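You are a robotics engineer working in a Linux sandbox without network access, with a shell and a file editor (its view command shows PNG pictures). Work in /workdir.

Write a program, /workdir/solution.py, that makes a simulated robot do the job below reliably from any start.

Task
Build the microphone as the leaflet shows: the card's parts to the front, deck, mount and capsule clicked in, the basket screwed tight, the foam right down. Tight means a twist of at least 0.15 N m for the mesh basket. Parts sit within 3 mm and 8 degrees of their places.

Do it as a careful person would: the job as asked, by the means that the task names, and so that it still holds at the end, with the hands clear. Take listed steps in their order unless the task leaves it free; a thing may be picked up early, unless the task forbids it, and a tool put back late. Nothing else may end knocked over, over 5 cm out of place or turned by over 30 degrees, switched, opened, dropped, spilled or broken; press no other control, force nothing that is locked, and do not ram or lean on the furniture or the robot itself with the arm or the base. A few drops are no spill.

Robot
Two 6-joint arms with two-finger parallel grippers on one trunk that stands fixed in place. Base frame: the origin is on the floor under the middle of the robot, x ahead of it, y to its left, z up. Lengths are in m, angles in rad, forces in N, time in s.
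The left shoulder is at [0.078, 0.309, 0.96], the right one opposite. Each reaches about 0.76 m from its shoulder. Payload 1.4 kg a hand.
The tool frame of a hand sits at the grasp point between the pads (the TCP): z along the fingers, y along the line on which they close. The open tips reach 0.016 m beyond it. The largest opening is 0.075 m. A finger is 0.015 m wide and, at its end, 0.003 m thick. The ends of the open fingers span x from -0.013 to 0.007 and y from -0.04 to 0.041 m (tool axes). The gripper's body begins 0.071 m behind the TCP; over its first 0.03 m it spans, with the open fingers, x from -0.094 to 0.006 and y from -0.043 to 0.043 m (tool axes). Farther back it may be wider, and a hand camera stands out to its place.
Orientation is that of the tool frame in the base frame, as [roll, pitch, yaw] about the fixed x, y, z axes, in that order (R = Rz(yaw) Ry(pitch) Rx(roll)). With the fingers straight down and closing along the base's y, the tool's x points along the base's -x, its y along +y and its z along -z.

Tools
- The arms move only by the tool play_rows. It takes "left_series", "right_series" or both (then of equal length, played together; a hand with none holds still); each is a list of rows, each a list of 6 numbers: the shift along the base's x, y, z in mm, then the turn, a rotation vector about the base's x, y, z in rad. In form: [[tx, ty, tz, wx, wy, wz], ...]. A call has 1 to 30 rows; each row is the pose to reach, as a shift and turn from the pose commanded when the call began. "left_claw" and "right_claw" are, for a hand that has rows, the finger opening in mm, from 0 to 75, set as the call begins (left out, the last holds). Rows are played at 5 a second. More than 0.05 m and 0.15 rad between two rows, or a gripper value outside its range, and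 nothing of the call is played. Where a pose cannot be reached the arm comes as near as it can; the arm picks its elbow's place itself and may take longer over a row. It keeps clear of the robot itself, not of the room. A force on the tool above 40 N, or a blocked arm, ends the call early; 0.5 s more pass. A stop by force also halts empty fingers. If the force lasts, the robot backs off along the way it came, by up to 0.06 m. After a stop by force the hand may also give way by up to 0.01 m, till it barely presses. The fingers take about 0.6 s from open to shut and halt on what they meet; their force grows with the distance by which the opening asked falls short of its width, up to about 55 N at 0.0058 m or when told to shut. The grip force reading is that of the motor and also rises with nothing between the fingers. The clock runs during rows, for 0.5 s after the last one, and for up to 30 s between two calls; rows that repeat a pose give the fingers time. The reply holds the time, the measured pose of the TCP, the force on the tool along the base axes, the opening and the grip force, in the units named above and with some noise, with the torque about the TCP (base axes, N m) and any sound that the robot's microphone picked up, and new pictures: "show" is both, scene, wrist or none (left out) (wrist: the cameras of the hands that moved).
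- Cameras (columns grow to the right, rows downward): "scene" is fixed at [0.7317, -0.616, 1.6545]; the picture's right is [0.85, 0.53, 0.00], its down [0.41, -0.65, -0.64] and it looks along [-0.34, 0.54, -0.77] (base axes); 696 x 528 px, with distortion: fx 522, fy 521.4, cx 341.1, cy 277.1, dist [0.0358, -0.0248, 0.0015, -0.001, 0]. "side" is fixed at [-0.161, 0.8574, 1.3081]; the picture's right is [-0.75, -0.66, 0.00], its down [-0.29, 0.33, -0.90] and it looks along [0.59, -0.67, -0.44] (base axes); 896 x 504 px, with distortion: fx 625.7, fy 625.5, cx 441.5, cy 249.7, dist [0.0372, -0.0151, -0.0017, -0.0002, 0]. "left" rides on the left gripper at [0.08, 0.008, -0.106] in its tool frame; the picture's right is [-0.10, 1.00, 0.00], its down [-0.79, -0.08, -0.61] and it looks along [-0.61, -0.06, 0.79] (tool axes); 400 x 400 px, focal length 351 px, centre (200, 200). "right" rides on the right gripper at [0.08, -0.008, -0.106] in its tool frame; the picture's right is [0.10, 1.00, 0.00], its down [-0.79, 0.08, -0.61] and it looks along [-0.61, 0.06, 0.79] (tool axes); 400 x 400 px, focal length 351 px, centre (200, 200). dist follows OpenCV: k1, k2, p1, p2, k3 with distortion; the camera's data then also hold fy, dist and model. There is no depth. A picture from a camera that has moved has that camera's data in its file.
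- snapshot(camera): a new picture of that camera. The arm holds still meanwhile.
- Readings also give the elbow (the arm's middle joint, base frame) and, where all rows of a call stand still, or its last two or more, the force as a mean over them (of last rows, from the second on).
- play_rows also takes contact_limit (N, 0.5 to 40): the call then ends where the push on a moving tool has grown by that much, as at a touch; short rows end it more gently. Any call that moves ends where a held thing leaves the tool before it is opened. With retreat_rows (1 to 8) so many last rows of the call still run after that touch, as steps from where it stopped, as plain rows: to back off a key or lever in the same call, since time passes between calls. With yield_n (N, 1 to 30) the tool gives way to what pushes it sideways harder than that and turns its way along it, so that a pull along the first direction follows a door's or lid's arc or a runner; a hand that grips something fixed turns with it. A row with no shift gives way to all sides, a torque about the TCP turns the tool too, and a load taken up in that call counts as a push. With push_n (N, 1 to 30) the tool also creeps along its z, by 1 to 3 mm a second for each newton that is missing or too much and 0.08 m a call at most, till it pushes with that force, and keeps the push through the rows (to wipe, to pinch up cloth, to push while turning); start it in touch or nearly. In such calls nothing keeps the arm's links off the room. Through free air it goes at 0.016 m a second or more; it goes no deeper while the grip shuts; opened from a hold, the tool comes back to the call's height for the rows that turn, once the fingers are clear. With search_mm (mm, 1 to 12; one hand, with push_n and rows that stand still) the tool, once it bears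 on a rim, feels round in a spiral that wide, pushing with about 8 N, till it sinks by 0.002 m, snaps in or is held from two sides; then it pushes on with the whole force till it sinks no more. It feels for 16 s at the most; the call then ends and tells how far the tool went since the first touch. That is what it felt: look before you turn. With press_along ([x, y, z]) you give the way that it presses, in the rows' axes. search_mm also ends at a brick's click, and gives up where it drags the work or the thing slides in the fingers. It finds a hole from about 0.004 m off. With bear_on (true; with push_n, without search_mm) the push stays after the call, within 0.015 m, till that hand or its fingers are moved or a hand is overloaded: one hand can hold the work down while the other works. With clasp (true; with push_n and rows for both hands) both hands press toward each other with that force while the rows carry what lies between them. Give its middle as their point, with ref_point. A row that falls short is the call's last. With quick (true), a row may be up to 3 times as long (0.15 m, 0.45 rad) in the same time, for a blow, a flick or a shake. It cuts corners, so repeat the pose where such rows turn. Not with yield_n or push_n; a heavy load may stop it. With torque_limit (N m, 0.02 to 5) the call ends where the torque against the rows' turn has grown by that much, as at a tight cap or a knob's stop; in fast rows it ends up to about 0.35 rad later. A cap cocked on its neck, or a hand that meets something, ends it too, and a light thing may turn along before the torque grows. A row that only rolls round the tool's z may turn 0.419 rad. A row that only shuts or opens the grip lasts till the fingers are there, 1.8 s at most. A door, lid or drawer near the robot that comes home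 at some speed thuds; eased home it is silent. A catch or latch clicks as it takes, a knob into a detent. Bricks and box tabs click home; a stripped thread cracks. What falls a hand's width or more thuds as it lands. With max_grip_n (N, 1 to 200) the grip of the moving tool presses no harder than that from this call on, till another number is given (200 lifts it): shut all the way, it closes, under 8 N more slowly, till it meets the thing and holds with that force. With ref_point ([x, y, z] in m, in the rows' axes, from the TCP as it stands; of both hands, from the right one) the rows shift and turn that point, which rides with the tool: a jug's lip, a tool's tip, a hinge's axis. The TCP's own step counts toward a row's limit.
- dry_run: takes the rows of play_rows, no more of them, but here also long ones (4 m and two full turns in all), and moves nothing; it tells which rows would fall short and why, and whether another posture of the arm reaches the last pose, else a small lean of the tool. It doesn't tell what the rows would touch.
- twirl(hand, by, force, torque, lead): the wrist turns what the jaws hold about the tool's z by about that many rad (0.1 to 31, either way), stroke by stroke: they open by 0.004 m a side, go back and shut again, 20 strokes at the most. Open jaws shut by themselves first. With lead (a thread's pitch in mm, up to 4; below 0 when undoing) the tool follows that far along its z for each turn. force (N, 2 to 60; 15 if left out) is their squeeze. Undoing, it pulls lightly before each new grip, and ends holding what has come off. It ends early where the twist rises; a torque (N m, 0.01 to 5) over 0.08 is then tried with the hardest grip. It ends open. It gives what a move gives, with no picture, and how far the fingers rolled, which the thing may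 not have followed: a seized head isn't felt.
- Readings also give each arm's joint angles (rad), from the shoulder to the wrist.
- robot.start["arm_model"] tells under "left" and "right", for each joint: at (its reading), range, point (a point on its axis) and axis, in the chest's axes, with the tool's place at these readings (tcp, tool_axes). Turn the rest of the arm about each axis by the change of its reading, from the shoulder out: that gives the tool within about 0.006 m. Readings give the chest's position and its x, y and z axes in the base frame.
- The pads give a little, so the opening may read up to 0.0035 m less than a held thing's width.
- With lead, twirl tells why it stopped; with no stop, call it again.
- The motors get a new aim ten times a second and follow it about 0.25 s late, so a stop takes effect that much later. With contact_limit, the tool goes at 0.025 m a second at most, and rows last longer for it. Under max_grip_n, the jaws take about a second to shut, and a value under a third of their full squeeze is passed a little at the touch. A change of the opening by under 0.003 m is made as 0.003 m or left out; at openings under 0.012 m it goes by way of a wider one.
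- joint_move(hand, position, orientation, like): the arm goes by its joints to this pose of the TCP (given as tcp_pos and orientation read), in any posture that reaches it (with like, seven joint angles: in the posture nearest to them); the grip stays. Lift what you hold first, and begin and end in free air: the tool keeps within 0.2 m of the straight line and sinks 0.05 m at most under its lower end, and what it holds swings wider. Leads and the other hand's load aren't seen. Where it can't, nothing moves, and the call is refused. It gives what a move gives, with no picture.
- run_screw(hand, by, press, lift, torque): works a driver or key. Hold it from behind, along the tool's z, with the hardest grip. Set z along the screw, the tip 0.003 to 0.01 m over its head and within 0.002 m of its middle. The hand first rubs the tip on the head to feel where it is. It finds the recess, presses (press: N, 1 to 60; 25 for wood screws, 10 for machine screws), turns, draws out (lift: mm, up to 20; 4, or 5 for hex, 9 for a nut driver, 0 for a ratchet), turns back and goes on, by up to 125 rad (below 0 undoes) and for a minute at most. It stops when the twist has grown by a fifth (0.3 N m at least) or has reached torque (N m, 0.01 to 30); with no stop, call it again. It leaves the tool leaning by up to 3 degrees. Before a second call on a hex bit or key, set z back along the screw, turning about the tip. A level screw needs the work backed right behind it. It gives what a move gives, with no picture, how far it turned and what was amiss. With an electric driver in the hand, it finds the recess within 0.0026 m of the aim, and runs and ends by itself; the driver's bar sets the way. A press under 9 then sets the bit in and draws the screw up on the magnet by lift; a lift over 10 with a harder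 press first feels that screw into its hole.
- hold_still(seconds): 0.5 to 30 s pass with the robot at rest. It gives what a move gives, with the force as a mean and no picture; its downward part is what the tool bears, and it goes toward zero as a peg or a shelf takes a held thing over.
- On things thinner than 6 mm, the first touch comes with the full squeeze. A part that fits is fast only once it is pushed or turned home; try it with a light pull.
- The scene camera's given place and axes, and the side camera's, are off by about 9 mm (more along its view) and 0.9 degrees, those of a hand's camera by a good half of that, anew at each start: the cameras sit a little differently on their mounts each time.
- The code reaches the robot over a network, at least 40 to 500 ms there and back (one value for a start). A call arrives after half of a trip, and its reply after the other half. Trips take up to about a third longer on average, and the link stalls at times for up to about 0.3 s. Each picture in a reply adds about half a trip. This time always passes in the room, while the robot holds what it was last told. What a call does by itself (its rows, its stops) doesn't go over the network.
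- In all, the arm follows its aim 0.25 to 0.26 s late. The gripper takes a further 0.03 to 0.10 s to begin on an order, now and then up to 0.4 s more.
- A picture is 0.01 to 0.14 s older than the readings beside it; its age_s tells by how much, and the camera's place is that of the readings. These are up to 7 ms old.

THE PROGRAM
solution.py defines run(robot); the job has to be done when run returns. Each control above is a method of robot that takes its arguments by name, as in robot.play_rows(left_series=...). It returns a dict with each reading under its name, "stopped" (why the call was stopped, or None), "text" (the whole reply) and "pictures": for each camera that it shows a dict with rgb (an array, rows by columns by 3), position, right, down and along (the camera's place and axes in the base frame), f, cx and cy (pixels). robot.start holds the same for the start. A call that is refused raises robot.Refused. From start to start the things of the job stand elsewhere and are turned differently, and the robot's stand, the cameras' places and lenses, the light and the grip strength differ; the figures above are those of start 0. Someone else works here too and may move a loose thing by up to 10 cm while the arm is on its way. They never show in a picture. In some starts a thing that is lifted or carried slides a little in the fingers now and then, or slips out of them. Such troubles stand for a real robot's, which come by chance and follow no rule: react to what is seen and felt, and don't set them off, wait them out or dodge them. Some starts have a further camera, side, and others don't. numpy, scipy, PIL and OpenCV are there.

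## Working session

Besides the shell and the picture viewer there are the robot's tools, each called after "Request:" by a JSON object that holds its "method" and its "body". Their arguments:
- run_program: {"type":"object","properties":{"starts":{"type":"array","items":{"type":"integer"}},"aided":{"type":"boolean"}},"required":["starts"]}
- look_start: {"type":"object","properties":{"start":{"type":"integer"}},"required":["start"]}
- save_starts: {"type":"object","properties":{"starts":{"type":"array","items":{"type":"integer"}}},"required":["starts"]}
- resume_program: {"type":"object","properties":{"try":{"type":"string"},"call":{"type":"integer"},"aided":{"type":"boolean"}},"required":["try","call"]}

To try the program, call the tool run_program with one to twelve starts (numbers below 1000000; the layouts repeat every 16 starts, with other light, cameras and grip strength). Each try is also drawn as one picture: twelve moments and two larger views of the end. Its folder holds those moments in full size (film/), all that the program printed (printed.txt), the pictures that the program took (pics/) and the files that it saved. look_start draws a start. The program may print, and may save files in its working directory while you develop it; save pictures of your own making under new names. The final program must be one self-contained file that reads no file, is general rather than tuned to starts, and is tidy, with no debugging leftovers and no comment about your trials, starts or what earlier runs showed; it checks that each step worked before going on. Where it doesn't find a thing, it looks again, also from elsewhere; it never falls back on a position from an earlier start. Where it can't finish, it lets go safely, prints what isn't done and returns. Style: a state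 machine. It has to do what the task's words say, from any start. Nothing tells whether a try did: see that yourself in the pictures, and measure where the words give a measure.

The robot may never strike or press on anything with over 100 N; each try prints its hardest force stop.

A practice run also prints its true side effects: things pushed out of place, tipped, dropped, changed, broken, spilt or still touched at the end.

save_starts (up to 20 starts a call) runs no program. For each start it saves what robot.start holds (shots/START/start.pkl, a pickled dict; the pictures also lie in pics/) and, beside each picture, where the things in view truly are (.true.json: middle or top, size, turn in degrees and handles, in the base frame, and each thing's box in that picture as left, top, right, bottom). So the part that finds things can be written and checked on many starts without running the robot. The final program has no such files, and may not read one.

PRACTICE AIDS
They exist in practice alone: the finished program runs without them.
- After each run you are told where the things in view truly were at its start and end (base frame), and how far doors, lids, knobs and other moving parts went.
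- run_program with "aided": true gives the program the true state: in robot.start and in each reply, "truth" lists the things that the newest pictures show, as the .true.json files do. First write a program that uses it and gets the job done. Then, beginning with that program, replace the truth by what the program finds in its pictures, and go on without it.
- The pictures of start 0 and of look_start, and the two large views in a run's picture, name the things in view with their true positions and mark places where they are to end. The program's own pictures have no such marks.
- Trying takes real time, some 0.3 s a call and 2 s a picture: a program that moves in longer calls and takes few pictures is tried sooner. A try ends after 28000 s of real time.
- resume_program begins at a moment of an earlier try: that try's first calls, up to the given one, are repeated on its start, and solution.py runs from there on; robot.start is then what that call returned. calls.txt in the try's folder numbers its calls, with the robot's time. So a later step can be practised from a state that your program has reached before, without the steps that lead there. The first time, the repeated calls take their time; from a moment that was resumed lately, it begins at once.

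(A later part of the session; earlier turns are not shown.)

```bash
cd /workdir && cat src/m5_vision.py src/m6_parts.py
```

```text
# ----------------------------------------------------------------------------- pictures

LOWEST_ROW = 316
WOBBLE = np.r_[[0.0006] * 3, [0.002] * 3]


class Placed:
    """Something with a shape whose pose follows from unknowns."""

    def __init__(self, place, unknowns=(), shape=None, name=""):
        self.place, self.unknowns, self.shape, self.name = place, list(unknowns), shape, name

    def pose(self):
        return self.place(*(u.value for u in self.unknowns))

    def linearised(self, columns, size):
        """The pose, and its twist about the room's origin for each standardised unknown in columns."""
        pose, twists = self.pose(), np.zeros((6, size))
        for k, unknown in enumerate(self.unknowns):
            if unknown in columns:
                values = [u.value for u in self.unknowns]
                values[k] = unknown.value + unknown.root.T * 1e-3
                change = difference(self.place(*values), pose) * 1e3
                change[:, :3] += np.cross(pose[:3, 3], change[:, 3:])
                twists[:, columns[unknown]] += change.T
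        return pose, twists


def fixed(pose, shape, name=""):
    return Placed(lambda: pose, (), shape, name)


def loose(pose, shape, spread, name="", pivot=ORIGIN):
    """A thing near a pose, free to shift and to turn about its pivot by the spreads, in the room's axes."""
    middle = pose @ frame(pivot)
    return Placed(lambda x: nudged(middle, x) @ frame(-pivot), [Unknown(np.maximum(spread, 1e-6))], shape, name)


class Stance(Placed):
    """Where a hand was when a reply came."""

    def __init__(self, arm):
        motors = arm.motors

        def place(errors, wobble):
            return arm.base(errors) @ chain(bent_joints(motors, errors))[0] @ small_motion(wobble)

        super().__init__(place, [arm.errors, Unknown(WOBBLE)])
        self.arm, self.opening = arm, arm.opening

    def carrying(self, local, unknowns=(), shape=None, name=""):
        """Something that rides on this hand; local gives its pose in the tool frame."""
        count = len(self.unknowns)
        return Placed(lambda *v: self.place(*v[:count]) @ local(*v[count:]), [*self.unknowns, *unknowns], shape, name)

    def fingers(self):
        return [self.carrying(lambda s=side: frame(Y * s * self.opening / 2), (), FINGERS[side], "finger")
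                for side in FINGERS]


class View:
    """A hand camera's picture."""

    def __init__(self, stance, picture, tint):
        self.stance, self.focal = stance, picture["f"]
        self.centre = np.array([picture["cx"], picture["cy"]]) - 0.5
        self.camera = stance.carrying(stance.arm.camera_seat, [stance.arm.errors])
        self.rgb, self.fingers = picture["rgb"], stance.fingers()
        self.balance(tint)

    def balance(self, tint):
        """Take colours against the one that the mat has in this camera."""
        self.image = cv2.GaussianBlur(self.rgb / np.float32(tint), (0, 0), 0.55)
        soft = cv2.GaussianBlur(self.image, (0, 0), 0.6) + np.float32(0.06)
        light = np.log(soft.mean(2))
        contrast = np.sqrt(cv2.blur((light - cv2.blur(light, (7, 7))) ** 2, (5, 5)))
        self.colours = np.dstack([np.log(soft[..., 0] / soft[..., 1]), np.log(soft[..., 2] / soft[..., 1]),
                                  light, contrast])
        self._misfits = {}

    def misfit(self, material):
        """How many spreads, squared, each pixel's hue lies from a material's."""
        if material not in self._misfits:
            middle, spread = np.float32(COLOURS[MATERIALS[material]])[:, :3]
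            self._misfits[material] = (((self.colours[..., :3] - middle) / spread) ** 2).sum(2)
        return self._misfits[material]

    def likeness(self, materials, pixels):
        """How well the pixels in each row suit that row's material, from 0 to 1."""
        result = np.ones(pixels.shape[:-1], np.float32)
        for material in set(materials) - {0}:
            rows = materials == material
            result[rows] = 1 / (1 + (read_pixels(self.misfit(material), pixels[rows]) / 7) ** 2)
        return result

    def project(self, local):
        return local[..., :2] / np.maximum(local[..., 2:], 1e-3) * self.focal + self.centre

    def rays(self, pixels):
        return np.concatenate([(pixels - self.centre) / self.focal, np.ones(pixels.shape[:-1] + (1,))], -1)

    def shows(self, pixels, border=3):
        return (pixels > border).all(-1) & (pixels[..., 0] < 399 - border) & (pixels[..., 1] < LOWEST_ROW)


def read_pixels(image, pixels):
    pixels = pixels.astype(np.float32)
    return cv2.remap(image, pixels[..., 0], pixels[..., 1], cv2.INTER_LINEAR, borderMode=cv2.BORDER_REPLICATE)


def passing(directions, centre, radius):
    """Which rays from the camera pass through a ball."""
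    return np.nonzero(centre @ centre - np.maximum(directions @ centre, 0) ** 2 <= radius ** 2)[0]


def cast(rays, scene):
    """Depth, thing number, material and normal at which rays from the camera first meet a scene of (shape, pose)."""
    depth, thing = np.full(len(rays), np.inf), np.full(len(rays), -1)
    material, normal = np.zeros(len(rays), int), np.zeros((len(rays), 3))
    directions = unit(rays)
    for number, (shape, pose) in enumerate(scene):
        R, place = pose[:3, :3], pose[:3, 3]
        within = passing(directions, R @ shape.centre + place, shape.radius)
        for solid in shape.solids if len(within) else ():
            near = within[passing(directions[within], R @ solid.centre + place, solid.radius)]
            if len(near):
                reach, normals = solid.hit(-place @ R, rays[near] @ R)
                first = reach < depth[near]
                near = near[first]
                depth[near], thing[near], material[near] = reach[first], number, solid.material
                normal[near] = normals[first] @ R.T
    return depth, thing, material, normal


class Traces:
    """Points of one thing in one view, each with the places across its edge where the picture has a like edge."""

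    def __init__(self, view, thing, points, across, places, weights):
        self.view, self.thing = view, thing
        self.points, self.across, self.places, self.weights = points, across, places, weights

    def errors(self, local):
        return (self.view.project(local) * self.across).sum(1)[:, None] - self.places

    def support(self, local, width):
        return self.weights * np.exp(-0.5 * (self.errors(local) / width) ** 2)


def strongest_peaks(profiles, offsets, weights, count):
    """Offsets and weights of the weightiest local maxima in each row of profiles."""
    before, middle, after = profiles[:, :-2], profiles[:, 1:-1], profiles[:, 2:]
    weights = weights[:, 1:-1] * ((middle > before) & (middle >= after))
    places = offsets[1:-1] + (offsets[1] - offsets[0]) / 2 * (before - after) / np.minimum(before + after - 2 * middle, -1e-9)
    best = np.argsort(-weights, 1)[:, :count]
    return np.take_along_axis(places, best, 1), np.take_along_axis(weights, best, 1)


def image_directions(view, local, tangents):
    pixels = view.project(local)
    along = unit(view.project(local + tangents * 1e-4) - pixels)
    return pixels, along, along[:, ::-1] * [-1, 1]


def trace_edges(view, thing, scene, number, reach):
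    """Match the visible edges of the scene's thing with this number, up to reach pixels away."""
    shape, pose = scene[number]
    if not len(passing(Z[None], transform(pose, shape.centre), shape.radius + 0.63 * norm(transform(pose, shape.centre)))):
        return None
    solids = shape.solids[:1] if shape is BOARD else shape.solids
    points, tangents = map(np.vstack, zip(*(solid.outline(inverse(pose)[:3, 3]) for solid in solids)))
    local = transform(pose, points)
    pixels, along, across = image_directions(view, local, tangents @ pose[:3, :3].T)
    keep = np.nonzero(view.shows(pixels) & (local[:, 2] > 0.03))[0]
    if len(keep) < 3:
        return None
    keep = keep[cast(view.rays(pixels[keep]), scene)[0] > local[keep, 2] - 0.0004]
    cells = np.c_[np.round(pixels[keep] / 3), np.round(heading(along[keep]) % np.pi)]
    keep = keep[np.unique(cells, True, axis=0)[1]]
    one, two = (cast(view.rays(pixels[keep] + across[keep] * s), scene) for s in (-1.2, 1.2))
    plain = (one[1] == two[1]) & (one[2] == two[2])
    worth = np.where(plain, 0.4 * (norm(one[3] - two[3]) > 0.5), 1.0) * ((one[1] == number) | (two[1] == number))
    if shape is BOARD:
        worth *= (one[1] == number) & (two[1] == number)
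    keep, sides, worth = keep[worth > 0], (one[2][worth > 0], two[2][worth > 0]), worth[worth > 0]
    if len(keep) < 3:
        return None
    pixels, along, across = pixels[keep], along[keep], across[keep]
    step = 0.5 if reach < 10 else 1.0
    offsets = np.arange(-reach, reach + 0.1, step)
    line = pixels[:, None] + across[:, None] * offsets[:, None]

    def strip(shift):
        return sum(read_pixels(view.image, line + (across * shift + along * t)[:, None]) for t in (-1.5, 0, 1.5)) / 3

    low, high = strip(-0.6), strip(0.6)
    change = norm(high - low)
    strength = change / (norm(high + low) / 2 + 0.5)
    weights = strength ** 2 / (strength ** 2 + 0.05 ** 2) * view.shows(line, 1) * worth[:, None]
    for side, shift in zip(sides, (-2, 2)):
        weights = weights * (0.05 + 0.95 * view.likeness(side, line + across[:, None] * shift))
    places, weights = strongest_peaks(change, offsets, weights, 4)
    return Traces(view, thing, points[keep], across, places + (pixels * across).sum(1)[:, None], weights)


def trace_grid(view, board, scene, number, reach):
    """Match the faint lines that are printed on the mat."""
    lengthwise = [(i * MAT_GRID[0], y, 0, 0, 1, 0) for i in (-1, 0, 1) for y in (np.arange(-10, 10) + 0.5) * MAT_GRID[1] / 2]
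    crosswise = [(x, j * MAT_GRID[1], 0, 1, 0, 0) for j in range(-5, 6) for x in (np.arange(-4, 4) + 0.5) * MAT_GRID[0] / 2]
    points, tangents = np.hsplit(np.array(lengthwise + crosswise), 2)
    pose = scene[number][1]
    local = transform(pose, points)
    pixels, along, across = image_directions(view, local, tangents @ pose[:3, :3].T)
    keep = view.shows(pixels, 12) & (local[:, 2] > 0.03) & (local[:, 2] < 0.45)
    keep[keep] = cast(view.rays(pixels[keep]), scene)[1] == number
    if keep.sum() < 3:
        return None
    pixels, along, across = pixels[keep], along[keep], across[keep]
    offsets = np.arange(-reach - 3, reach + 3.1, 0.5)
    line = pixels[:, None] + across[:, None] * offsets[:, None]
    light = np.array([read_pixels(view.image, line + along[:, None] * t).mean(2) for t in range(-8, 9)])
    even = (light.max((0, 2)) < 1.35 * light.min((0, 2))) & (view.likeness(np.ones(len(line), int), line).min(1) > 0.4)
    profile = np.log(light.mean(0) + 1e-3)
    ridge = profile[:, 4:-4] - np.maximum(profile[:, :-8], profile[:, 8:])
    weights = np.clip(ridge / 0.02, 0, 1) ** 2 * even[:, None]
    places, weights = strongest_peaks(profile[:, 4:-4], offsets[4:-4], weights, 2)
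    return Traces(view, board, points[keep], across, places + (pixels * across).sum(1)[:, None], weights)


def trace_rim(view, board, scene, number, reach):
    """Match the mat's outline by where its colour ends, which works from far off."""
    corners = np.array([(-1, -1, 0), (-1, 1, 0), (1, 1, 0), (1, -1, 0), (-1, -1, 0)]) * np.r_[MAT_HALF, 0]
    sides = [(np.linspace(a, b, 32)[1:-1], np.tile(unit(b - a), (30, 1))) for a, b in zip(corners, corners[1:])]
    points, tangents = map(np.vstack, zip(*sides))
    pose = scene[number][1]
    local = transform(pose, points)
    pixels, _, across = image_directions(view, local, tangents @ pose[:3, :3].T)
    across *= np.sign(((view.project(transform(pose, points * 0.99)) - pixels) * across).sum(1))[:, None]
    offsets = np.linspace(-reach, reach, 61)
    line = pixels[:, None] + across[:, None] * offsets[:, None]
    mat, table, wood = (view.likeness(np.full(len(line), MATERIALS.index(name)), line) for name in ("mat", "table", "wood"))
    outside = np.cumsum((np.maximum(table, wood) - mat) * view.shows(line, 1) * (local[:, 2:] > 0.05), 1)
    contrast = np.minimum(outside, outside - outside[:, -1:])
    places, weights = strongest_peaks(outside, offsets + reach / 60, np.clip(contrast / 4, 0, 1) ** 2, 1)
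    return Traces(view, board, points, across, places + (pixels * across).sum(1)[:, None], weights)


def scene_in(view, things):
    to_camera = inverse(view.camera.pose())
    return [(thing.shape, to_camera @ thing.pose()) for thing in things]


class Fit:
    """Adjusts unknowns until the edges of things lie on the edges in the pictures.

    sights lists (view, things to match, things that only hide); stages lists how far to look, in pixels.
    """

    def __init__(self, sights, unknowns, stages):
        self.unknowns = list(dict.fromkeys(unknowns))
        ends = np.cumsum([len(u.mean) for u in self.unknowns])
        self.columns = {u: slice(end - len(u.mean), end) for u, end in zip(self.unknowns, ends)}
        self.z = np.concatenate([np.linalg.solve(u.root, u.value - u.mean) for u in self.unknowns])
        for reach in stages:
            self.traces = []
            for view, matched, hiding in sights:
                scene = scene_in(view, [*matched, *hiding])
                for number, thing in enumerate(matched):
                    tracer = trace_rim if thing.shape is BOARD and reach > 20 else trace_edges
                    self.traces.append(tracer(view, thing, scene, number, reach))
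                    if thing.shape is BOARD and reach < 7:
                        self.traces.append(trace_grid(view, thing, scene, number, reach))
            self.traces = [t for t in self.traces if t is not None]
            for width in np.maximum(reach * np.array([0.5, 0.35, 0.25, 0.2]), 0.6):
                self._improve(width)

    def equations(self, width):
        """For each trace: its points' weights and errors, and how the errors change with the points and the unknowns."""
        linear = {}
        for trace in self.traces:
            for item in (trace.view.camera, trace.thing):
                if item not in linear:
                    linear[item] = item.linearised(self.columns, len(self.z))
            (camera, camera_twists), (pose, twists) = linear[trace.view.camera], linear[trace.thing]
            points = transform(pose, trace.points)
            local = transform(inverse(camera), points)
            support = trace.support(local, width)
            total = support.sum(1) + 1e-9
            error = (support * trace.errors(local)).sum(1) / total
            weight = total / (total + 0.15) / (3 * width ** 2)
            weight /= 1 + weight.sum() * width ** 2 / 60
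            slope = np.c_[trace.across, -(trace.across * local[:, :2]).sum(1) / local[:, 2]]
            slope = slope * (trace.view.focal / local[:, 2:]) @ camera[:3, :3].T
            yield weight, error, slope, np.c_[slope, np.cross(points, slope)] @ (twists - camera_twists)

    def _improve(self, width):
        self.information, pull = np.eye(len(self.z)), self.z.copy()
        for weight, error, _, rows in self.equations(width):
            self.information += rows.T @ (rows * weight[:, None])
            pull += rows.T @ (weight * error)
        self.z -= np.linalg.solve(self.information, pull)
        for unknown, columns in self.columns.items():
            unknown.value = unknown.mean + unknown.root @ self.z[columns]

    def agreement(self, thing, view=None):
        """The share of a thing's edge points that found their edge, and their number."""
        found = [t.support(transform(inverse(t.view.camera.pose()) @ thing.pose(), t.points), 1.0).max(1) > 0.12
                 for t in self.traces if t.thing is thing and view in (None, t.view)]
        found = np.concatenate(found + [np.zeros(0)])
        return found.sum() / max(len(found), 1), len(found)

    def learn(self, *unknowns):
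        """Let the result be the new belief about these unknowns."""
        covariance = np.linalg.inv(self.information)
        for unknown in unknowns:
            columns = self.columns[unknown]
            unknown.mean = unknown.value.copy()
            unknown.root = unknown.root @ np.linalg.cholesky(covariance[columns, columns])


def find_board(views):
    """A rough pose of the mat, from the ground that has its colour."""
    xs, ys = np.arange(0.15, 0.8, 0.005), np.arange(-0.7, 0.6, 0.005)
    x, y = grid(xs, ys)
    votes = np.zeros(len(x))
    for view in views:
        local = transform(inverse(view.camera.pose()), np.c_[x, y, np.full(len(x), MAT)])
        pixels = view.project(local)
        seen = np.nonzero(view.shows(pixels) & (local[:, 2] > 0.05) & (local[:, 2] < 0.8))[0]
        seen = seen[cast(view.rays(pixels[seen]), scene_in(view, view.fingers))[1] < 0]
        mat, table = (view.likeness(np.full(len(seen), MATERIALS.index(name)), pixels[seen, None])[:, 0]
                      for name in ("mat", "table"))
        votes[seen] += 1.0 * (mat > 0.6) - (table > 0.6) - 0.1
    votes = np.float32(votes.reshape(len(xs), len(ys)))
    best = []
    for yaw in np.radians(np.arange(-12, 13, 2)):
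        a, b = grid(np.arange(-36, 37) * 0.005, np.arange(-64, 65) * 0.005)
        inside = (np.abs(np.c_[a, b] @ about(Z, yaw)[:2, :2]) < MAT_HALF).all(1)
        score = cv2.filter2D(votes, -1, np.float32(inside.reshape(73, 129)), borderType=cv2.BORDER_CONSTANT)
        best.append((score.max(), yaw, score.argmax()))
    _, yaw, k = max(best)
    return frame((x[k], y[k], MAT), about(Z, yaw))


# ----------------------------------------------------------------------------- the kit

ALL_ROUND = np.arange(12) * np.pi / 6
ACROSS_WIDTH, ACROSS_FACES = np.array([0.5, -0.5]) * np.pi, np.array([0, np.pi])
TIP_HALF = 0.0068


class Holds(NamedTuple):
    """Tool poses in a part's frame, with the width between the fingers and a penalty for each."""
    poses: np.ndarray
    widths: np.ndarray
    penalties: np.ndarray


def hold_poses(azimuth, tilt, along, height):
    """Tool poses with the middle of the fingertips at a height, and so far beyond the part's axis."""
    axes = tool_axes(azimuth, tilt)
    tips = np.stack(np.broadcast_arrays(along * np.cos(azimuth), along * np.sin(azimuth), height), -1)
    return frame(tips - axes[..., 2] * FINGER_TIP, axes)


def hold_rows(width, azimuth, tilt, along, height, penalty):
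    return [(pose, width / 1e3, penalty) for pose in hold_poses(azimuth, tilt, along, height)]


def from_above(width, azimuths, floor, overlap, penalty=0.0):
    """Holds whose fingers come down to a floor and cover so much of the part above it; lengths in mm."""
    azimuth, tilt = grid(azimuths, np.radians(np.arange(-30, 51, 10)))
    along = overlap / 2e3 * np.tan(tilt - 0.3)
    return hold_rows(width, azimuth, tilt, along, floor / 1e3 + TIP_HALF * np.abs(np.sin(tilt)), penalty)


def from_aside(width, azimuths, height, past, penalty=0.0, sides=(-1, 1)):
    """Holds whose fingers reach so far past the part's axis at a height; lengths in mm."""
    azimuth, side, tilt = grid(azimuths, sides, np.radians(np.arange(50, 111, 10)))
    along = side * (past / 1e3 - TIP_HALF * np.abs(np.cos(tilt)))
    return hold_rows(width, azimuth, side * tilt, along, np.full(len(tilt), height / 1e3), penalty)


def moved(holds, motions, penalty=0.0):
    """The holds, and their images under motions that leave the gripped faces the same."""
    return holds + [(motion @ pose, width, own + penalty) for motion in motions for pose, width, own in holds]


def post(radius, low, high, pose=np.eye(4)):
    return Block(pose @ frame(Z * (low + high) / 2e3), np.array([radius, radius, (high - low) / 2]) / 1e3, True)


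def brick(x, y, z):
    return box_between(*np.transpose([limits(extent) for extent in (x, y, z)]) / 1e3)


def lying(height, axis=X, angle=np.pi / 2, middle=0.0):
    """The pose of a part that is tipped over, with its point at z = middle so high above the ground; in mm."""
    return frame(Z * height / 1e3, about(axis, angle)) @ frame(-Z * middle / 1e3)


class Mark:
    """A dark rectangle in a round face at the top of a part, and the turns that change nothing else; in mm."""

    def __init__(self, half, surround, height, contrast, turns):
        points = np.transpose(grid(*(np.linspace(-a, a, 19) for a in surround), [height]))
        points = points[norm(points[:, :2] / surround) <= 1]
        inside = (np.abs(points[:, :2]) < half).all(1)
        self.points, self.weights = points / 1e3, ~inside / (~inside).sum() - inside / inside.sum()
        self.area, self.contrast, self.turns = 4e-6 * np.prod(half), contrast, np.array(turns)


class Part:
    """One part of the microphone: how it looks, how to hold it and where it belongs.

    turns lists the poses that leave it unchanged, rests the ways it lies on level ground, nests its places on
    the board. It sits on its base at the height seat. On the way there it passes the mouths of its guides at
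    those heights above the seat, and from engaged downward it stays in them by itself; all three in mm.
    It is gripped with the force squeeze, or only up to its width if that is 0.
    """

    def __init__(self, name, shape, hull, holds, turns, rests, base=None, seat=0, mouths=(0,), engaged=0, squeeze=25,
                 clicks=False, weight=0, nests=(), mark=None):
        self.name, self.shape, self.hull, self.turns, self.rests = name, shape, hull, np.array(turns), rests
        self.holds = Holds(*map(np.array, zip(*holds)))
        self.base, self.seat, self.mouths, self.engaged = base, seat / 1e3, np.array(mouths) / 1e3, engaged / 1e3
        self.squeeze, self.clicks, self.weight, self.nests, self.mark = squeeze, clicks, weight, nests, mark
        self.skin = np.vstack([block.skin() for block in hull])
        self.pose = None

    def home(self):
        return self.base.pose @ frame(Z * self.seat)

    def middle(self):
        return transform(self.pose, self.shape.centre)

    def balls(self, pose):
        return np.c_[transform(pose, self.skin), np.zeros(len(self.skin))]

    def likest(self, pose, model):
        """The same pose of the part, described as nearly like a model pose as its symmetry allows."""
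        poses = pose @ self.turns
        if len(self.turns) > 2:
            poses = (poses[:, None] @ turned(Z, np.radians(np.arange(0, 30, 2)))).reshape(-1, 4, 4)
        return poses[(poses[:, :3, :3] * model[:3, :3]).sum((1, 2)).argmax()]


def end_for_end(length):
    return frame(Z * length / 1e3, about(X, np.pi))


def kit():
    """The parts in the leaflet's order."""
    standing, half_turns, all_turns = np.eye(4), turned(Z, ACROSS_FACES), turned(Z, ALL_ROUND)
    disc = frame(Z * 0.0273)
    foot = Part("foot", FOOT,
                [post(56, 0, 11.6), post(23, 11.6, 53), *(brick(x, 4.4, (53, 128)) for x in ((13.5, 18.4), (-18.4, -13.5)))],
                from_above(36.8, ACROSS_WIDTH, 98, 24), [standing], [standing], squeeze=55, weight=12)
    card = Part("card", CARD, [brick(16, 1.2, (0, 66)), brick(9.6, (-12.4, 0), (6, 42))],
                from_above(2.4, ACROSS_FACES, 52, 12) + from_above(32, ACROSS_WIDTH, 42, 20, 0.5)
                + [hold for height in (8, 15, 22, 30, 37, 44)
                   for hold in from_aside(32, ACROSS_WIDTH, height, min(7, 14.8 - height / 4.1), abs(height - 37) / 40)],
                [standing], [lying(8, X, np.radians(104), 38), lying(1.2, X, -np.pi / 2, 33)],
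                foot, 54, [74], 57, 20, nests=frame(RACK_PLACE, about(Z, ACROSS_WIDTH)))
    tube = Part("tube", TUBE, [post(23, 0, 80)],
                moved(from_above(45.8, ALL_ROUND, 54, 24) + from_aside(45.8, ALL_ROUND, 56, 12), [end_for_end(79.7)]),
                [*all_turns, *(all_turns @ end_for_end(79.7))], [standing, lying(23, middle=40)], foot, 48, [80, 6])
    deck = Part("deck", DECK, [post(23, 0, 15.2), post(19.6, 15.2, 21.6)], from_above(45.6, ALL_ROUND, 8, 8),
                half_turns, [standing], tube, 74, [6], 2, 55, True,
                mark=Mark((8.3, 5.8), (10.3, 10.3), 21, 0.4, turned(Z, np.radians(np.arange(-90, 90, 1.5)))))
    mount = Part("mount", MOUNT, [brick(8, 5.5, (0, 29))],
                 from_above(16, ACROSS_WIDTH, 16, 12) + from_above(11, ACROSS_FACES, 16, 12)
                 + moved(from_aside(16, ACROSS_WIDTH, 21, 3.7) + from_aside(11, ACROSS_FACES, 21, 6), [end_for_end(29)]),
                 half_turns, [standing, lying(5.5, middle=15), lying(8, Y, middle=15)], deck, 10, [12], 5, 50, True,
                 mark=Mark((4.3, 1.7), (7.5, 4.6), 29, 0.25, [standing, end_for_end(29)]))
    capsule = Part("capsule", CAPSULE, [post(16, -4.8, 4.8, disc @ turned(X, np.pi / 2)), brick(7, 4.7, (0, 13))],
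                   from_above(32, ACROSS_WIDTH, 19, 16) + from_above(9.6, ACROSS_FACES, 24, 16, 0.5)
                   + moved(from_aside(32, ACROSS_WIDTH, 27, 3),
                           disc @ turned(Y, np.radians([-40, -20, 20, 40, 140, 160, 180, 200, 220])) @ inverse(disc), 1.0),
                   half_turns, [lying(4.8, middle=22)], mount, 21, [8], 4, 40, True,
                   nests=[frame(HOLDER_PLACE + Z * 0.0035, about(Z, np.pi / 2))])
    basket = Part("basket", BASKET, [post(23, 0, 70)],
                  from_above(45, ALL_ROUND, 40, 20) + moved(from_aside(45, ALL_ROUND, 42, 12), [end_for_end(66)]),
                  all_turns, [standing, lying(23, middle=35)], deck, 16, [59, 8], 3.5)
    foam = Part("foam", FOAM, [post(29, 0, 64)], from_above(57.6, ALL_ROUND, 30, 20) + from_aside(57.6, ALL_ROUND, 35, 14),
                all_turns, [standing, lying(29, middle=32)], basket, 16, [54], 46, 0)
    return [foot, card, tube, deck, mount, capsule, basket, foam]
```

```bash
cd /workdir && cat src/m7_find.py src/m8_bench.py
```

```text
# ----------------------------------------------------------------------------- finding things

COLOUR_LOW, COLOUR_STEP = np.array([-1.5, -1.9, -2.7, 0]), np.array([0.1, 0.1, 0.3, 0.06])
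COLOUR_BINS = (34, 32, 14, 7)
COARSE_PIXELS = np.stack(np.meshgrid(np.arange(0, 400, 2), np.arange(0, LOWEST_ROW, 2)), -1)
SIGHT_LINES = unit(np.array([v for v in itertools.product(range(-2, 3), repeat=3) if np.abs(v).max() == 2]))
DEVICE_TOP = 0.836
AT_REST = np.array([0.004, 0.004, 0.0004, 0.004, 0.004, 0.08])
IN_NEST = np.array([0.001, 0.001, 0.0005, 0.02, 0.02, 0.03])
LEANING = np.array([0.003, 0.003, 0.002, 0.08, 0.08, 0.08])


@functools.cache
def surface(shape, count=400):
    """Evenly spread points on a shape with their normals and materials, the sight lines open to them, and its area."""
    triangles, normals = (np.vstack([getattr(solid, name) for solid in shape.solids]) for name in ("triangles", "facing"))
    materials = np.concatenate([np.full(len(solid.facing), solid.material) for solid in shape.solids])
    areas = np.cumsum(norm(np.cross(triangles[:, 1] - triangles[:, 0], triangles[:, 2] - triangles[:, 0])) / 2)
    which, a, b = Halton(3, seed=0).random(3 * count).T
    which = np.searchsorted(areas, which * areas[-1])
    points = np.einsum("kn,nkj->nj", [1 - np.sqrt(a), np.sqrt(a) * b, np.sqrt(a) * (1 - b)], triangles[which])
    bare = ~np.any([solid.contains(points + normals[which] * 1e-5) for solid in shape.solids], 0)
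    points, which = points[bare][:count], which[bare][:count]
    eyes = shape.centre + SIGHT_LINES * 10 * shape.radius
    open_ = [(cast(points - eye, [(shape, frame(-eye))])[0] > 0.999) | (((eye - points) * normals[which]).sum(1) < 0)
             for eye in eyes]
    return np.float32(points), np.float32(normals[which]), materials[which], np.array(open_), areas[-1] * bare.mean()


def colour_density(colours, material):
    middle, spread = np.float32(COLOURS[MATERIALS[material]])
    return 0.036 / spread.prod() * (1 + (((colours - middle) / spread) ** 2).sum(-1) / 5) ** -4.5


class Evidence:
    """How much likelier some views get when a shape is added to the things that are already placed."""

    def __init__(self, views, things):
        self.views = views
        self.eyes = np.array([view.camera.pose() for view in views])
        colours = np.array([view.colours[:LOWEST_ROW] for view in views])
        cells = np.clip(((colours - COLOUR_LOW) / COLOUR_STEP).astype(int), 0, np.array(COLOUR_BINS) - 1)
        cells = np.ravel_multi_index(np.moveaxis(cells, -1, 0), COLOUR_BINS)
        counts = np.bincount(cells.ravel(), minlength=np.prod(COLOUR_BINS)).reshape(COLOUR_BINS) / cells.size
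        self.colours = colours
        self.common = np.float32(gaussian_filter(counts, 0.6).ravel() / COLOUR_STEP.prod() + 0.003)[cells]
        self.depth, self.usual = np.full(cells.shape, np.inf, np.float32), self.common.copy()
        self._odds = {}
        for k, view in enumerate(views):
            self._paint(k, [*things, *view.fingers])

    def _paint(self, k, things):
        view = self.views[k]
        depth, _, material, _ = cast(view.rays(COARSE_PIXELS.reshape(-1, 2)), scene_in(view, things))
        depth, material = (a.reshape(COARSE_PIXELS.shape[:2]).repeat(2, 0).repeat(2, 1) for a in (depth, material))
        front = depth < self.depth[k]
        self.depth[k][front], self.usual[k][front] = depth[front], self.common[k][front]
        for kind in set(np.unique(material[front])) - {0}:
            where = front & (material == kind)
            self.usual[k][where] = (self.common[k][where] + colour_density(self.colours[k][where], kind)) / 2

    def add(self, thing):
        for k in range(len(self.views)):
            self._paint(k, [thing])
        self._odds = {}

    def odds(self, shape):
        """For each view and each of the shape's materials, the log odds of every pixel; and those materials."""
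        if shape not in self._odds:
            kinds = np.unique([solid.material for solid in shape.solids])
            ratios = [colour_density(self.colours, kind) / self.usual for kind in kinds if kind]
            ratios = [np.max(ratios, 0).clip(min=1)] * (0 in kinds) + ratios
            self._odds = {shape: (np.log(np.clip(np.stack(ratios, 1), 0.1, 12)), kinds)}
        return self._odds[shape]

    def guess(self, shape, poses, count):
        """The log odds of a shape in each of many poses, reckoned from so many points of its surface."""
        points, normals, materials, open_, area = surface(shape)
        points, normals, count = points[:count], normals[:count], min(count, len(points))
        odds, kinds = self.odds(shape)
        layer = np.searchsorted(kinds, materials[:count]) * odds[0, 0].size
        total = np.zeros(len(poses))
        for k, view in enumerate(self.views):
            local = np.float32(inverse(self.eyes[k]) @ poses)
            middle = transform(local, shape.centre)
            rows = np.nonzero((np.abs(middle[:, :2]).max(1) < 0.57 * middle[:, 2] + shape.radius) & (middle[:, 2] > 0.03))[0]
            local = local[rows]
            eye = inverse(local)[:, :3, 3]
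            x, y, z = np.moveaxis(local[:, :3, :3] @ points.T + local[:, :3, 3:], 1, 0)
            z = np.maximum(z, 0.02)
            u, v = (np.rint(a / z * np.float32(view.focal) + np.float32(c)).astype(np.int32) for a, c in zip((x, y), view.centre))
            shown = (u >= 0) & (u < 400) & (v >= 0) & (v < LOWEST_ROW)
            pixel = (v * 400 + u) * shown
            shown &= open_[((eye - shape.centre) @ SIGHT_LINES.T).argmax(1), :count] & (z < self.depth[k].take(pixel) + 0.004)
            size = np.maximum(np.float32(eye) @ normals.T - (points * normals).sum(1), 0) / (z * z * z)
            total[rows] += (odds[k].take(pixel + layer) * size * shown).sum(1) * view.focal ** 2 * area / count
        return total

    def weigh(self, shape, pose):
        """The log odds of a shape in one pose, and the number of pixels that it shows with, for each view."""
        odds, kinds = self.odds(shape)
        result = np.zeros((len(self.views), 2))
        for k, view in enumerate(self.views):
            local = inverse(self.eyes[k]) @ pose
            corners = view.project(transform(local, shape.corners))
            low, high = (np.clip(c, 0, (400, LOWEST_ROW)).astype(int) for c in (corners.min(0), corners.max(0) + 1))
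            step = 1 + int(np.sqrt((high - low).prod()) / 70)
            u, v = grid(*(np.arange(a, b, step) for a, b in zip(low, high)))
            depth, _, material, _ = cast(view.rays(np.c_[u, v]), [(shape, local)])
            shown = depth < self.depth[k, v, u] + 0.004
            result[k] = np.array([odds[k, np.searchsorted(kinds, material[shown]), v[shown], u[shown]].sum(), shown.sum()]) * step ** 2
        return result.T

    def darkness(self, mark, poses):
        """How much the pictures speak for a dark mark in each of these poses, in pixels."""
        total = np.zeros(len(poses))
        for k, view in enumerate(self.views):
            local = transform(inverse(self.eyes[k]) @ poses, mark.points)
            pixels, middle = view.project(local), local.mean(1)
            shown = (view.shows(pixels) & (local[..., 2] < read_pixels(self.depth[k].clip(max=9), pixels) + 0.004)).all(1)
            facing = np.maximum(-((poses[:, :3, 2] @ self.eyes[k][:3, :3]) * middle).sum(1), 0)
            contrast = read_pixels(np.ascontiguousarray(view.colours[..., 2]), pixels) @ mark.weights
            total += shown * mark.area * facing * view.focal ** 2 / middle[:, 2] ** 3 * (contrast / mark.contrast - 0.5)
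        return total

    def climb(self, shape, poses, spread, rounds, count, constrain=lambda poses: poses):
        """Improve each pose by ever smaller random nudges. Returns them, best first."""
        random = np.random.default_rng(0)
        for scale in np.geomspace(1, 0.2, rounds):
            nudges = random.normal(size=(12, len(poses), 6)) * spread * scale
            nudges[0] = 0
            trials = constrain(nudged(poses @ frame(shape.centre), nudges) @ frame(-shape.centre))
            scores = self.guess(shape, trials.reshape(-1, 4, 4), count).reshape(len(nudges), -1)
            poses = trials[scores.argmax(0), np.arange(len(poses))]
        return poses[np.argsort(-scores.max(0))]


def distinct(poses, turns, pivot, apart, angle, count):
    """The first few poses that differ from each other by a shift of the pivot or by a turn."""
    chosen = []
    while len(poses) and len(chosen) < count:
        chosen.append(poses[0])
        alike = np.einsum("nij,tij->nt", poses[:, :3, :3], (poses[0] @ turns)[:, :3, :3]).max(1) >= 1 + 2 * np.cos(angle) - 1e-9
        poses = poses[~alike | (norm(transform(poses, pivot) - transform(poses[0], pivot)) > apart)]
    return np.array(chosen)


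def attitudes(part):
    """The different ways in which a part can lie at the origin."""
    poses = np.vstack([turned(Z, ALL_ROUND) @ rest for rest in part.rests])
    return distinct(poses, part.turns, ORIGIN, 0.1, 0.3, len(poses))


class Sighting(NamedTuple):
    """A pose with its log odds, its size in pixels and the share of its edges that the pictures have."""
    pose: np.ndarray
    odds: float
    size: float
    agreement: float

    def merit(self):
        return (max(self.odds, 0) + 0.3 * self.size) * self.agreement ** 1.5


class Finder:
    """Finds where a part lies on the bench, from some views."""

    def __init__(self, views, things, shelves):
        self.views, self.things, self.shelves = views, list(things), shelves
        self.evidence = Evidence(views, things)

    def ground(self, points):
        """The height of what lies under these points."""
        height = np.full(points.shape[:-1], TABLE)
        for shelf in self.shelves:
            over = shelf.distance(points * [1, 1, 0] + Z * shelf.pose[2, 3]) < 0
            height[over] = np.maximum(height[over], shelf.top())
        return height

    def grounded(self, shape, poses):
        points = transform(poses, shape.outer)
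        return shifted(poses, Z * (self.ground(points) - points[..., 2]).max(-1)[..., None])

    def candidates(self, part, low, high):
        """Likely poses of a part whose middle lies between two corners on the ground."""
        shape, evidence = part.shape, self.evidence
        step = np.clip(shape.radius / 3.5, 0.006, 0.02)
        x, y = grid(*(np.arange(a, b + step, step) for a, b in zip(low, high)))
        places = np.c_[x, y, 0 * x]
        places = frame(places + Z * self.ground(places)[:, None])
        ways = attitudes(part)
        poses = places[:, None] @ ways[np.random.default_rng(0).integers(len(ways), size=(len(x), 2))]
        poses = poses.reshape(-1, 4, 4)
        for count, keep in ((16, 1500), (64, 300)):
            poses = poses[np.argsort(-evidence.guess(shape, poses, count))[:keep]]
        peaks = transform(distinct(poses, part.turns, shape.centre, shape.radius, np.pi, 3), shape.centre)
        poses = (frame(peaks * [1, 1, 0])[:, None] @ ways).reshape(-1, 4, 4)
        ground = functools.partial(self.grounded, shape)
        poses = evidence.climb(shape, poses, [step, step, 0, 0, 0, 0.25], 6, 100, ground)
        level = distinct(poses, part.turns, shape.centre, 0.008, 0.6, 4)
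        middle = frame(transform(level[0], shape.centre))
        level = np.vstack([level, middle @ turned(Z, [np.pi]) @ inverse(middle) @ level[0]])
        level = evidence.climb(shape, level, [0.003, 0.003, 0, 0, 0, 0.12], 8, 400, ground)
        leaning = evidence.climb(shape, np.vstack([level, level]), [0.004, 0.004, 0, 0.25, 0.25, 0.2], 14, 300, ground)
        return level, distinct(leaning, part.turns, shape.centre, 0.008, 0.4, 3)

    def refine(self, shape, pose, spread, stages=(7, 4, 2.5)):
        """The sighting that fits the edges best, near a pose."""
        shown = self.evidence.weigh(shape, pose)[1]
        thing = loose(pose, shape, spread, pivot=shape.centre)
        sights = [(self.views[k], [thing], [*self.things, *self.views[k].fingers]) for k in np.argsort(-shown)[:5] if shown[k]]
        fit = Fit(sights, thing.unknowns, stages)
        odds, size = self.evidence.weigh(shape, thing.pose()).sum(1)
        return Sighting(rigid(thing.pose()), odds, size, fit.agreement(thing)[0])

    def find(self, part, low, high, nests=()):
        level, leaning = self.candidates(part, low, high)
        options = [self.refine(part.shape, pose, AT_REST) for pose in level]
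        options += [self.refine(part.shape, pose, IN_NEST) for pose in nests]
        best = max(options, key=Sighting.merit)
        tilted = [self.refine(part.shape, pose, LEANING) for pose in leaning]
        tilted = [s for s in tilted if abs((self.grounded(part.shape, s.pose) - s.pose)[2, 3]) < 0.004]
        tilted = max(tilted, key=Sighting.merit, default=best)
        self.options = options + [tilted]
        askew = np.abs(tilted.pose[2, :3] - best.pose[2, :3]).max() > 0.07
        best = tilted if askew and tilted.merit() > 1.04 * best.merit() else best
        return best._replace(pose=self.by_mark(part, best.pose)) if part.mark else best

    def by_mark(self, part, pose):
        """Of the poses that look alike but for the part's mark, the one with the mark where the pictures have it."""
        poses = pose @ part.mark.turns
        self.marks = scores = self.evidence.darkness(part.mark, poses)
        return poses[scores.argmax()]

    def find_leaflet(self, board):
        x, y, side = grid(np.arange(-0.08, 0.09, 0.01), np.arange(0.47, 0.75, 0.01), (-1, 1))
        poses = board @ frame(np.c_[x, side * y, 0 * x + TABLE - MAT])
        poses = distinct(poses[np.argsort(-self.evidence.guess(LEAFLET, poses, 400))], np.eye(4)[None], ORIGIN, 0.028, 1, 12)
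        return max((self.refine(LEAFLET, pose, [0.02, 0.02, 0, 0, 0, 0.04], (20, 14, 9, 5, 2.5)) for pose in poses),
                   key=lambda sighting: sighting.agreement ** 6 * sighting.size)

    def devices(self, board):
        """Blocks that cover whatever stands behind the board, from where the bare table ends."""
        xs, ys = np.arange(0.114, 0.22, 0.003), np.arange(-0.47, 0.48, 0.02)
        y, x = grid(ys, xs)
        points = transform(board, np.c_[x, y, 0 * x + TABLE - MAT])
        bare, seen = np.zeros((2, len(x)))
        for view, eye, depth in zip(self.views, self.evidence.eyes, self.evidence.depth):
            local = transform(inverse(eye), points)
            pixels = view.project(local)[:, None]
            shown = view.shows(pixels)[:, 0] & (local[:, 2] > 0) & (read_pixels(depth.clip(max=9), pixels)[:, 0] > local[:, 2])
            weight = shown * (eye[0, 3] < points[:, 0]) / local[:, 2] ** 2
            bare += weight * view.likeness(np.full(len(x), MATERIALS.index("table")), pixels)[:, 0]
            seen += weight
        taken = ((bare + 1) / (seen + 2) < 0.35).reshape(len(ys), len(xs))
        taken = taken & np.c_[taken[:, 2:], np.ones((len(ys), 2), bool)]
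        taken[:, -1] = True
        known = (seen.reshape(taken.shape) > 0).mean(1) > 0.5
        blocks = []
        for low, high in itertools.pairwise((-1, -0.3, -0.15, 0, 0.15, 0.3, 1)):
            near = known & (ys > low - 0.08) & (ys < high + 0.08)
            front = np.percentile(xs[taken.argmax(1)][near], 25) if near.sum() > 2 else xs[0]
            blocks.append(box_between((front - 0.007, low - 0.01, -0.05), (0.6, high + 0.01, DEVICE_TOP - MAT), board))
        return blocks

    def accept(self, shape, pose):
        self.things.append(fixed(pose, shape))
        self.evidence.add(self.things[-1])


# ----------------------------------------------------------------------------- the bench

UNSEEN_ROOM = [TABLE_TOP, box_between((0.29, -1, 0), (1.2, 1, 0.9)), box_between((0.38, 0.15, 0), (1.2, 1, 1.03))]
BOARD_HULL = [brick(100, 280, (-50, 0)), brick(6.6, 21, (0, 24.5)).moved(frame(RACK_PLACE)),
              brick(9, 12, (0, 11.6)).moved(frame(HOLDER_PLACE))]
LEAFLET_HULL = [brick((-8, 4), 213, (-3, 310)).moved(frame((-0.0965, 0, 0), about(Y, 0.52))), brick((-40, 88), 128, (0, 210))]
IN_HAND = np.array([0.003, 0.0005, 0.003, 0.03, 0.08, 0.03])
IN_PLACE = np.array([0.0003, 0.0003, 0.0004, 0.004, 0.004, 0.01])
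SEATING = np.array([0.0007, 0.0007, 0.004, 0.03, 0.03, 0.03])
FOOT_SLIDE = np.array([0.002, 0.002, 0.0002, 0.002, 0.002, 0.03])


class Bench:
    """What is known about the things on the bench, kept up to date from the hands' cameras."""

    def __init__(self, rig):
        self.rig = rig
        self.tint = {hand: MAT_COLOUR for hand in HANDS}
        self.board = None
        self.furniture = UNSEEN_ROOM
        self.parts = kit()
        self.foot = self.parts[0]
        self.built = [self.foot]

    def holder(self, part):
        return next((arm for arm in self.rig.arms.values() if arm.held is part), None)

    def standing(self, without=()):
        """The parts whose places are known and that no hand holds."""
        return [p for p in self.parts if p.pose is not None and p not in without and not self.holder(p)]

    def blocks(self, without=()):
        return self.furniture + [block.moved(part.pose) for part in self.standing(without) for block in part.hull]

    @staticmethod
    def load(arm):
        return arm.held.balls(arm.grip) if arm.held else None

    def body(self, arm, q=None):
        """Balls that cover an arm with what it holds."""
        balls = [finger_balls(arm.opening)[::4], finger_balls(WIDE_OPEN)[::3], hand_balls(arm)]
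        balls += [self.load(arm)] * bool(arm.held)
        return placed_balls(arm, arm.joints() if q is None else q, np.vstack(balls))

    def space(self, arm, without=()):
        return Space(arm, self.blocks(without), self.body(self.rig.other(arm)), load=self.load(arm))

    def fixtures(self):
        return [fixed(self.board, BOARD), fixed(self.board @ frame(RACK_PLACE), RACK),
                fixed(self.board @ frame(HOLDER_PLACE), HOLDER)]

    def views(self, *arms):
        """New views from these arms, and the stances of both."""
        pictures = self.rig.photograph(*arms)
        stances = {arm: Stance(arm) for arm in self.rig.arms.values()}
        return [View(stances[arm], pictures[arm.hand], self.tint[arm.hand]) for arm in arms], stances

    def calibrate(self, views):
        """Find the mat, and from it the arms' errors and the cameras' tints. Returns how well the mat matched."""
        board = loose(find_board(views), BOARD, [0.04, 0.04, 0, 0, 0, 0.08])
        unknowns = [u for view in views for u in view.stance.unknowns] + board.unknowns
        sights = [(view, [board, *view.fingers], []) for view in views]
        pixels = np.transpose(grid(np.arange(4, 400, 8), np.arange(4, LOWEST_ROW, 8)))
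        for stages in ((120, 70), (40, 25, 25)):
            Fit([(view, [board], []) for view in views], unknowns, stages)
            for hand in HANDS:
                own = [(view, things) for view, things, _ in sights if view.stance.arm.hand == hand]
                mat = np.vstack([view.rgb[pixels[:, 1], pixels[:, 0]][cast(view.rays(pixels), scene_in(view, things))[2] == 1]
                                 for view, things in own])
                self.tint[hand] = np.median(mat, 0) if len(mat) > 100 else MAT_COLOUR
                for view, _ in own:
                    view.balance(self.tint[hand])
        fit = Fit(sights, unknowns, (14, 14, 9, 6, 4, 3, 2.5))
        self.board = rigid(board.pose())
        return fit, min(np.median([fit.agreement(board, view)[0] for view in views if view.stance.arm.hand == hand])
                        for hand in HANDS)

    def placings(self, stances, spreads):
        """Every part as a thing to fit: in a hand, on the foot, or at rest; spreads gives their freedom."""
        foot_shift = Unknown(FOOT_SLIDE)
        things = {}
        for part in self.parts:
            arm = self.holder(part)
            if arm:
                things[part] = stances[arm].carrying(lambda x, grip=arm.grip: small_motion(x) @ grip,
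                                                     [Unknown(spreads.get(part, IN_HAND))], part.shape)
            elif part.pose is not None:
                own = loose(part.pose, part.shape, spreads.get(part, IN_PLACE * (part is not self.foot)),
                            pivot=part.shape.centre)
                things[part] = own if part not in self.built else Placed(
                    lambda x, y, place=own.place, foot=self.foot.pose: nudged(foot, x) @ inverse(foot) @ place(y),
                    [foot_shift, *own.unknowns], part.shape)
        return things

    def examine(self, arms, parts, spreads=None, stages=(14, 7, 4, 2.5)):
        """Look from these arms and correct the poses of these parts. Returns how well each one matched."""
        views, stances = self.views(*arms)
        things = self.placings(stances, spreads or {})
        board, *fixtures = self.fixtures()
        fingers = {arm: stance.fingers() for arm, stance in stances.items()}
        matched = [things[part] for part in parts]
        hiding = fixtures + [thing for part, thing in things.items() if part not in parts]
        sights = [(view, [board, *matched, *fingers[arm], *(fingers[self.rig.other(arm)] if len(arms) > 1 else ())],
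                   hiding + ([] if len(arms) > 1 else fingers[self.rig.other(arm)])) for arm, view in zip(arms, views)]
        unknowns = [u for thing in (*(stances[arm] for arm in arms), *matched) for u in thing.unknowns]
        fit = Fit(sights, unknowns, stages)
        for arm in arms:
            arm.trim = small_motion(stances[arm].unknowns[1].value)
        for part, thing in things.items():
            arm = self.holder(part)
            if arm:
                arm.grip = rigid(inverse(stances[arm].pose()) @ thing.pose())
            else:
                part.pose = rigid(thing.pose())
        self.last = fit, sights
        return {part: fit.agreement(things[part]) for part in parts}
```

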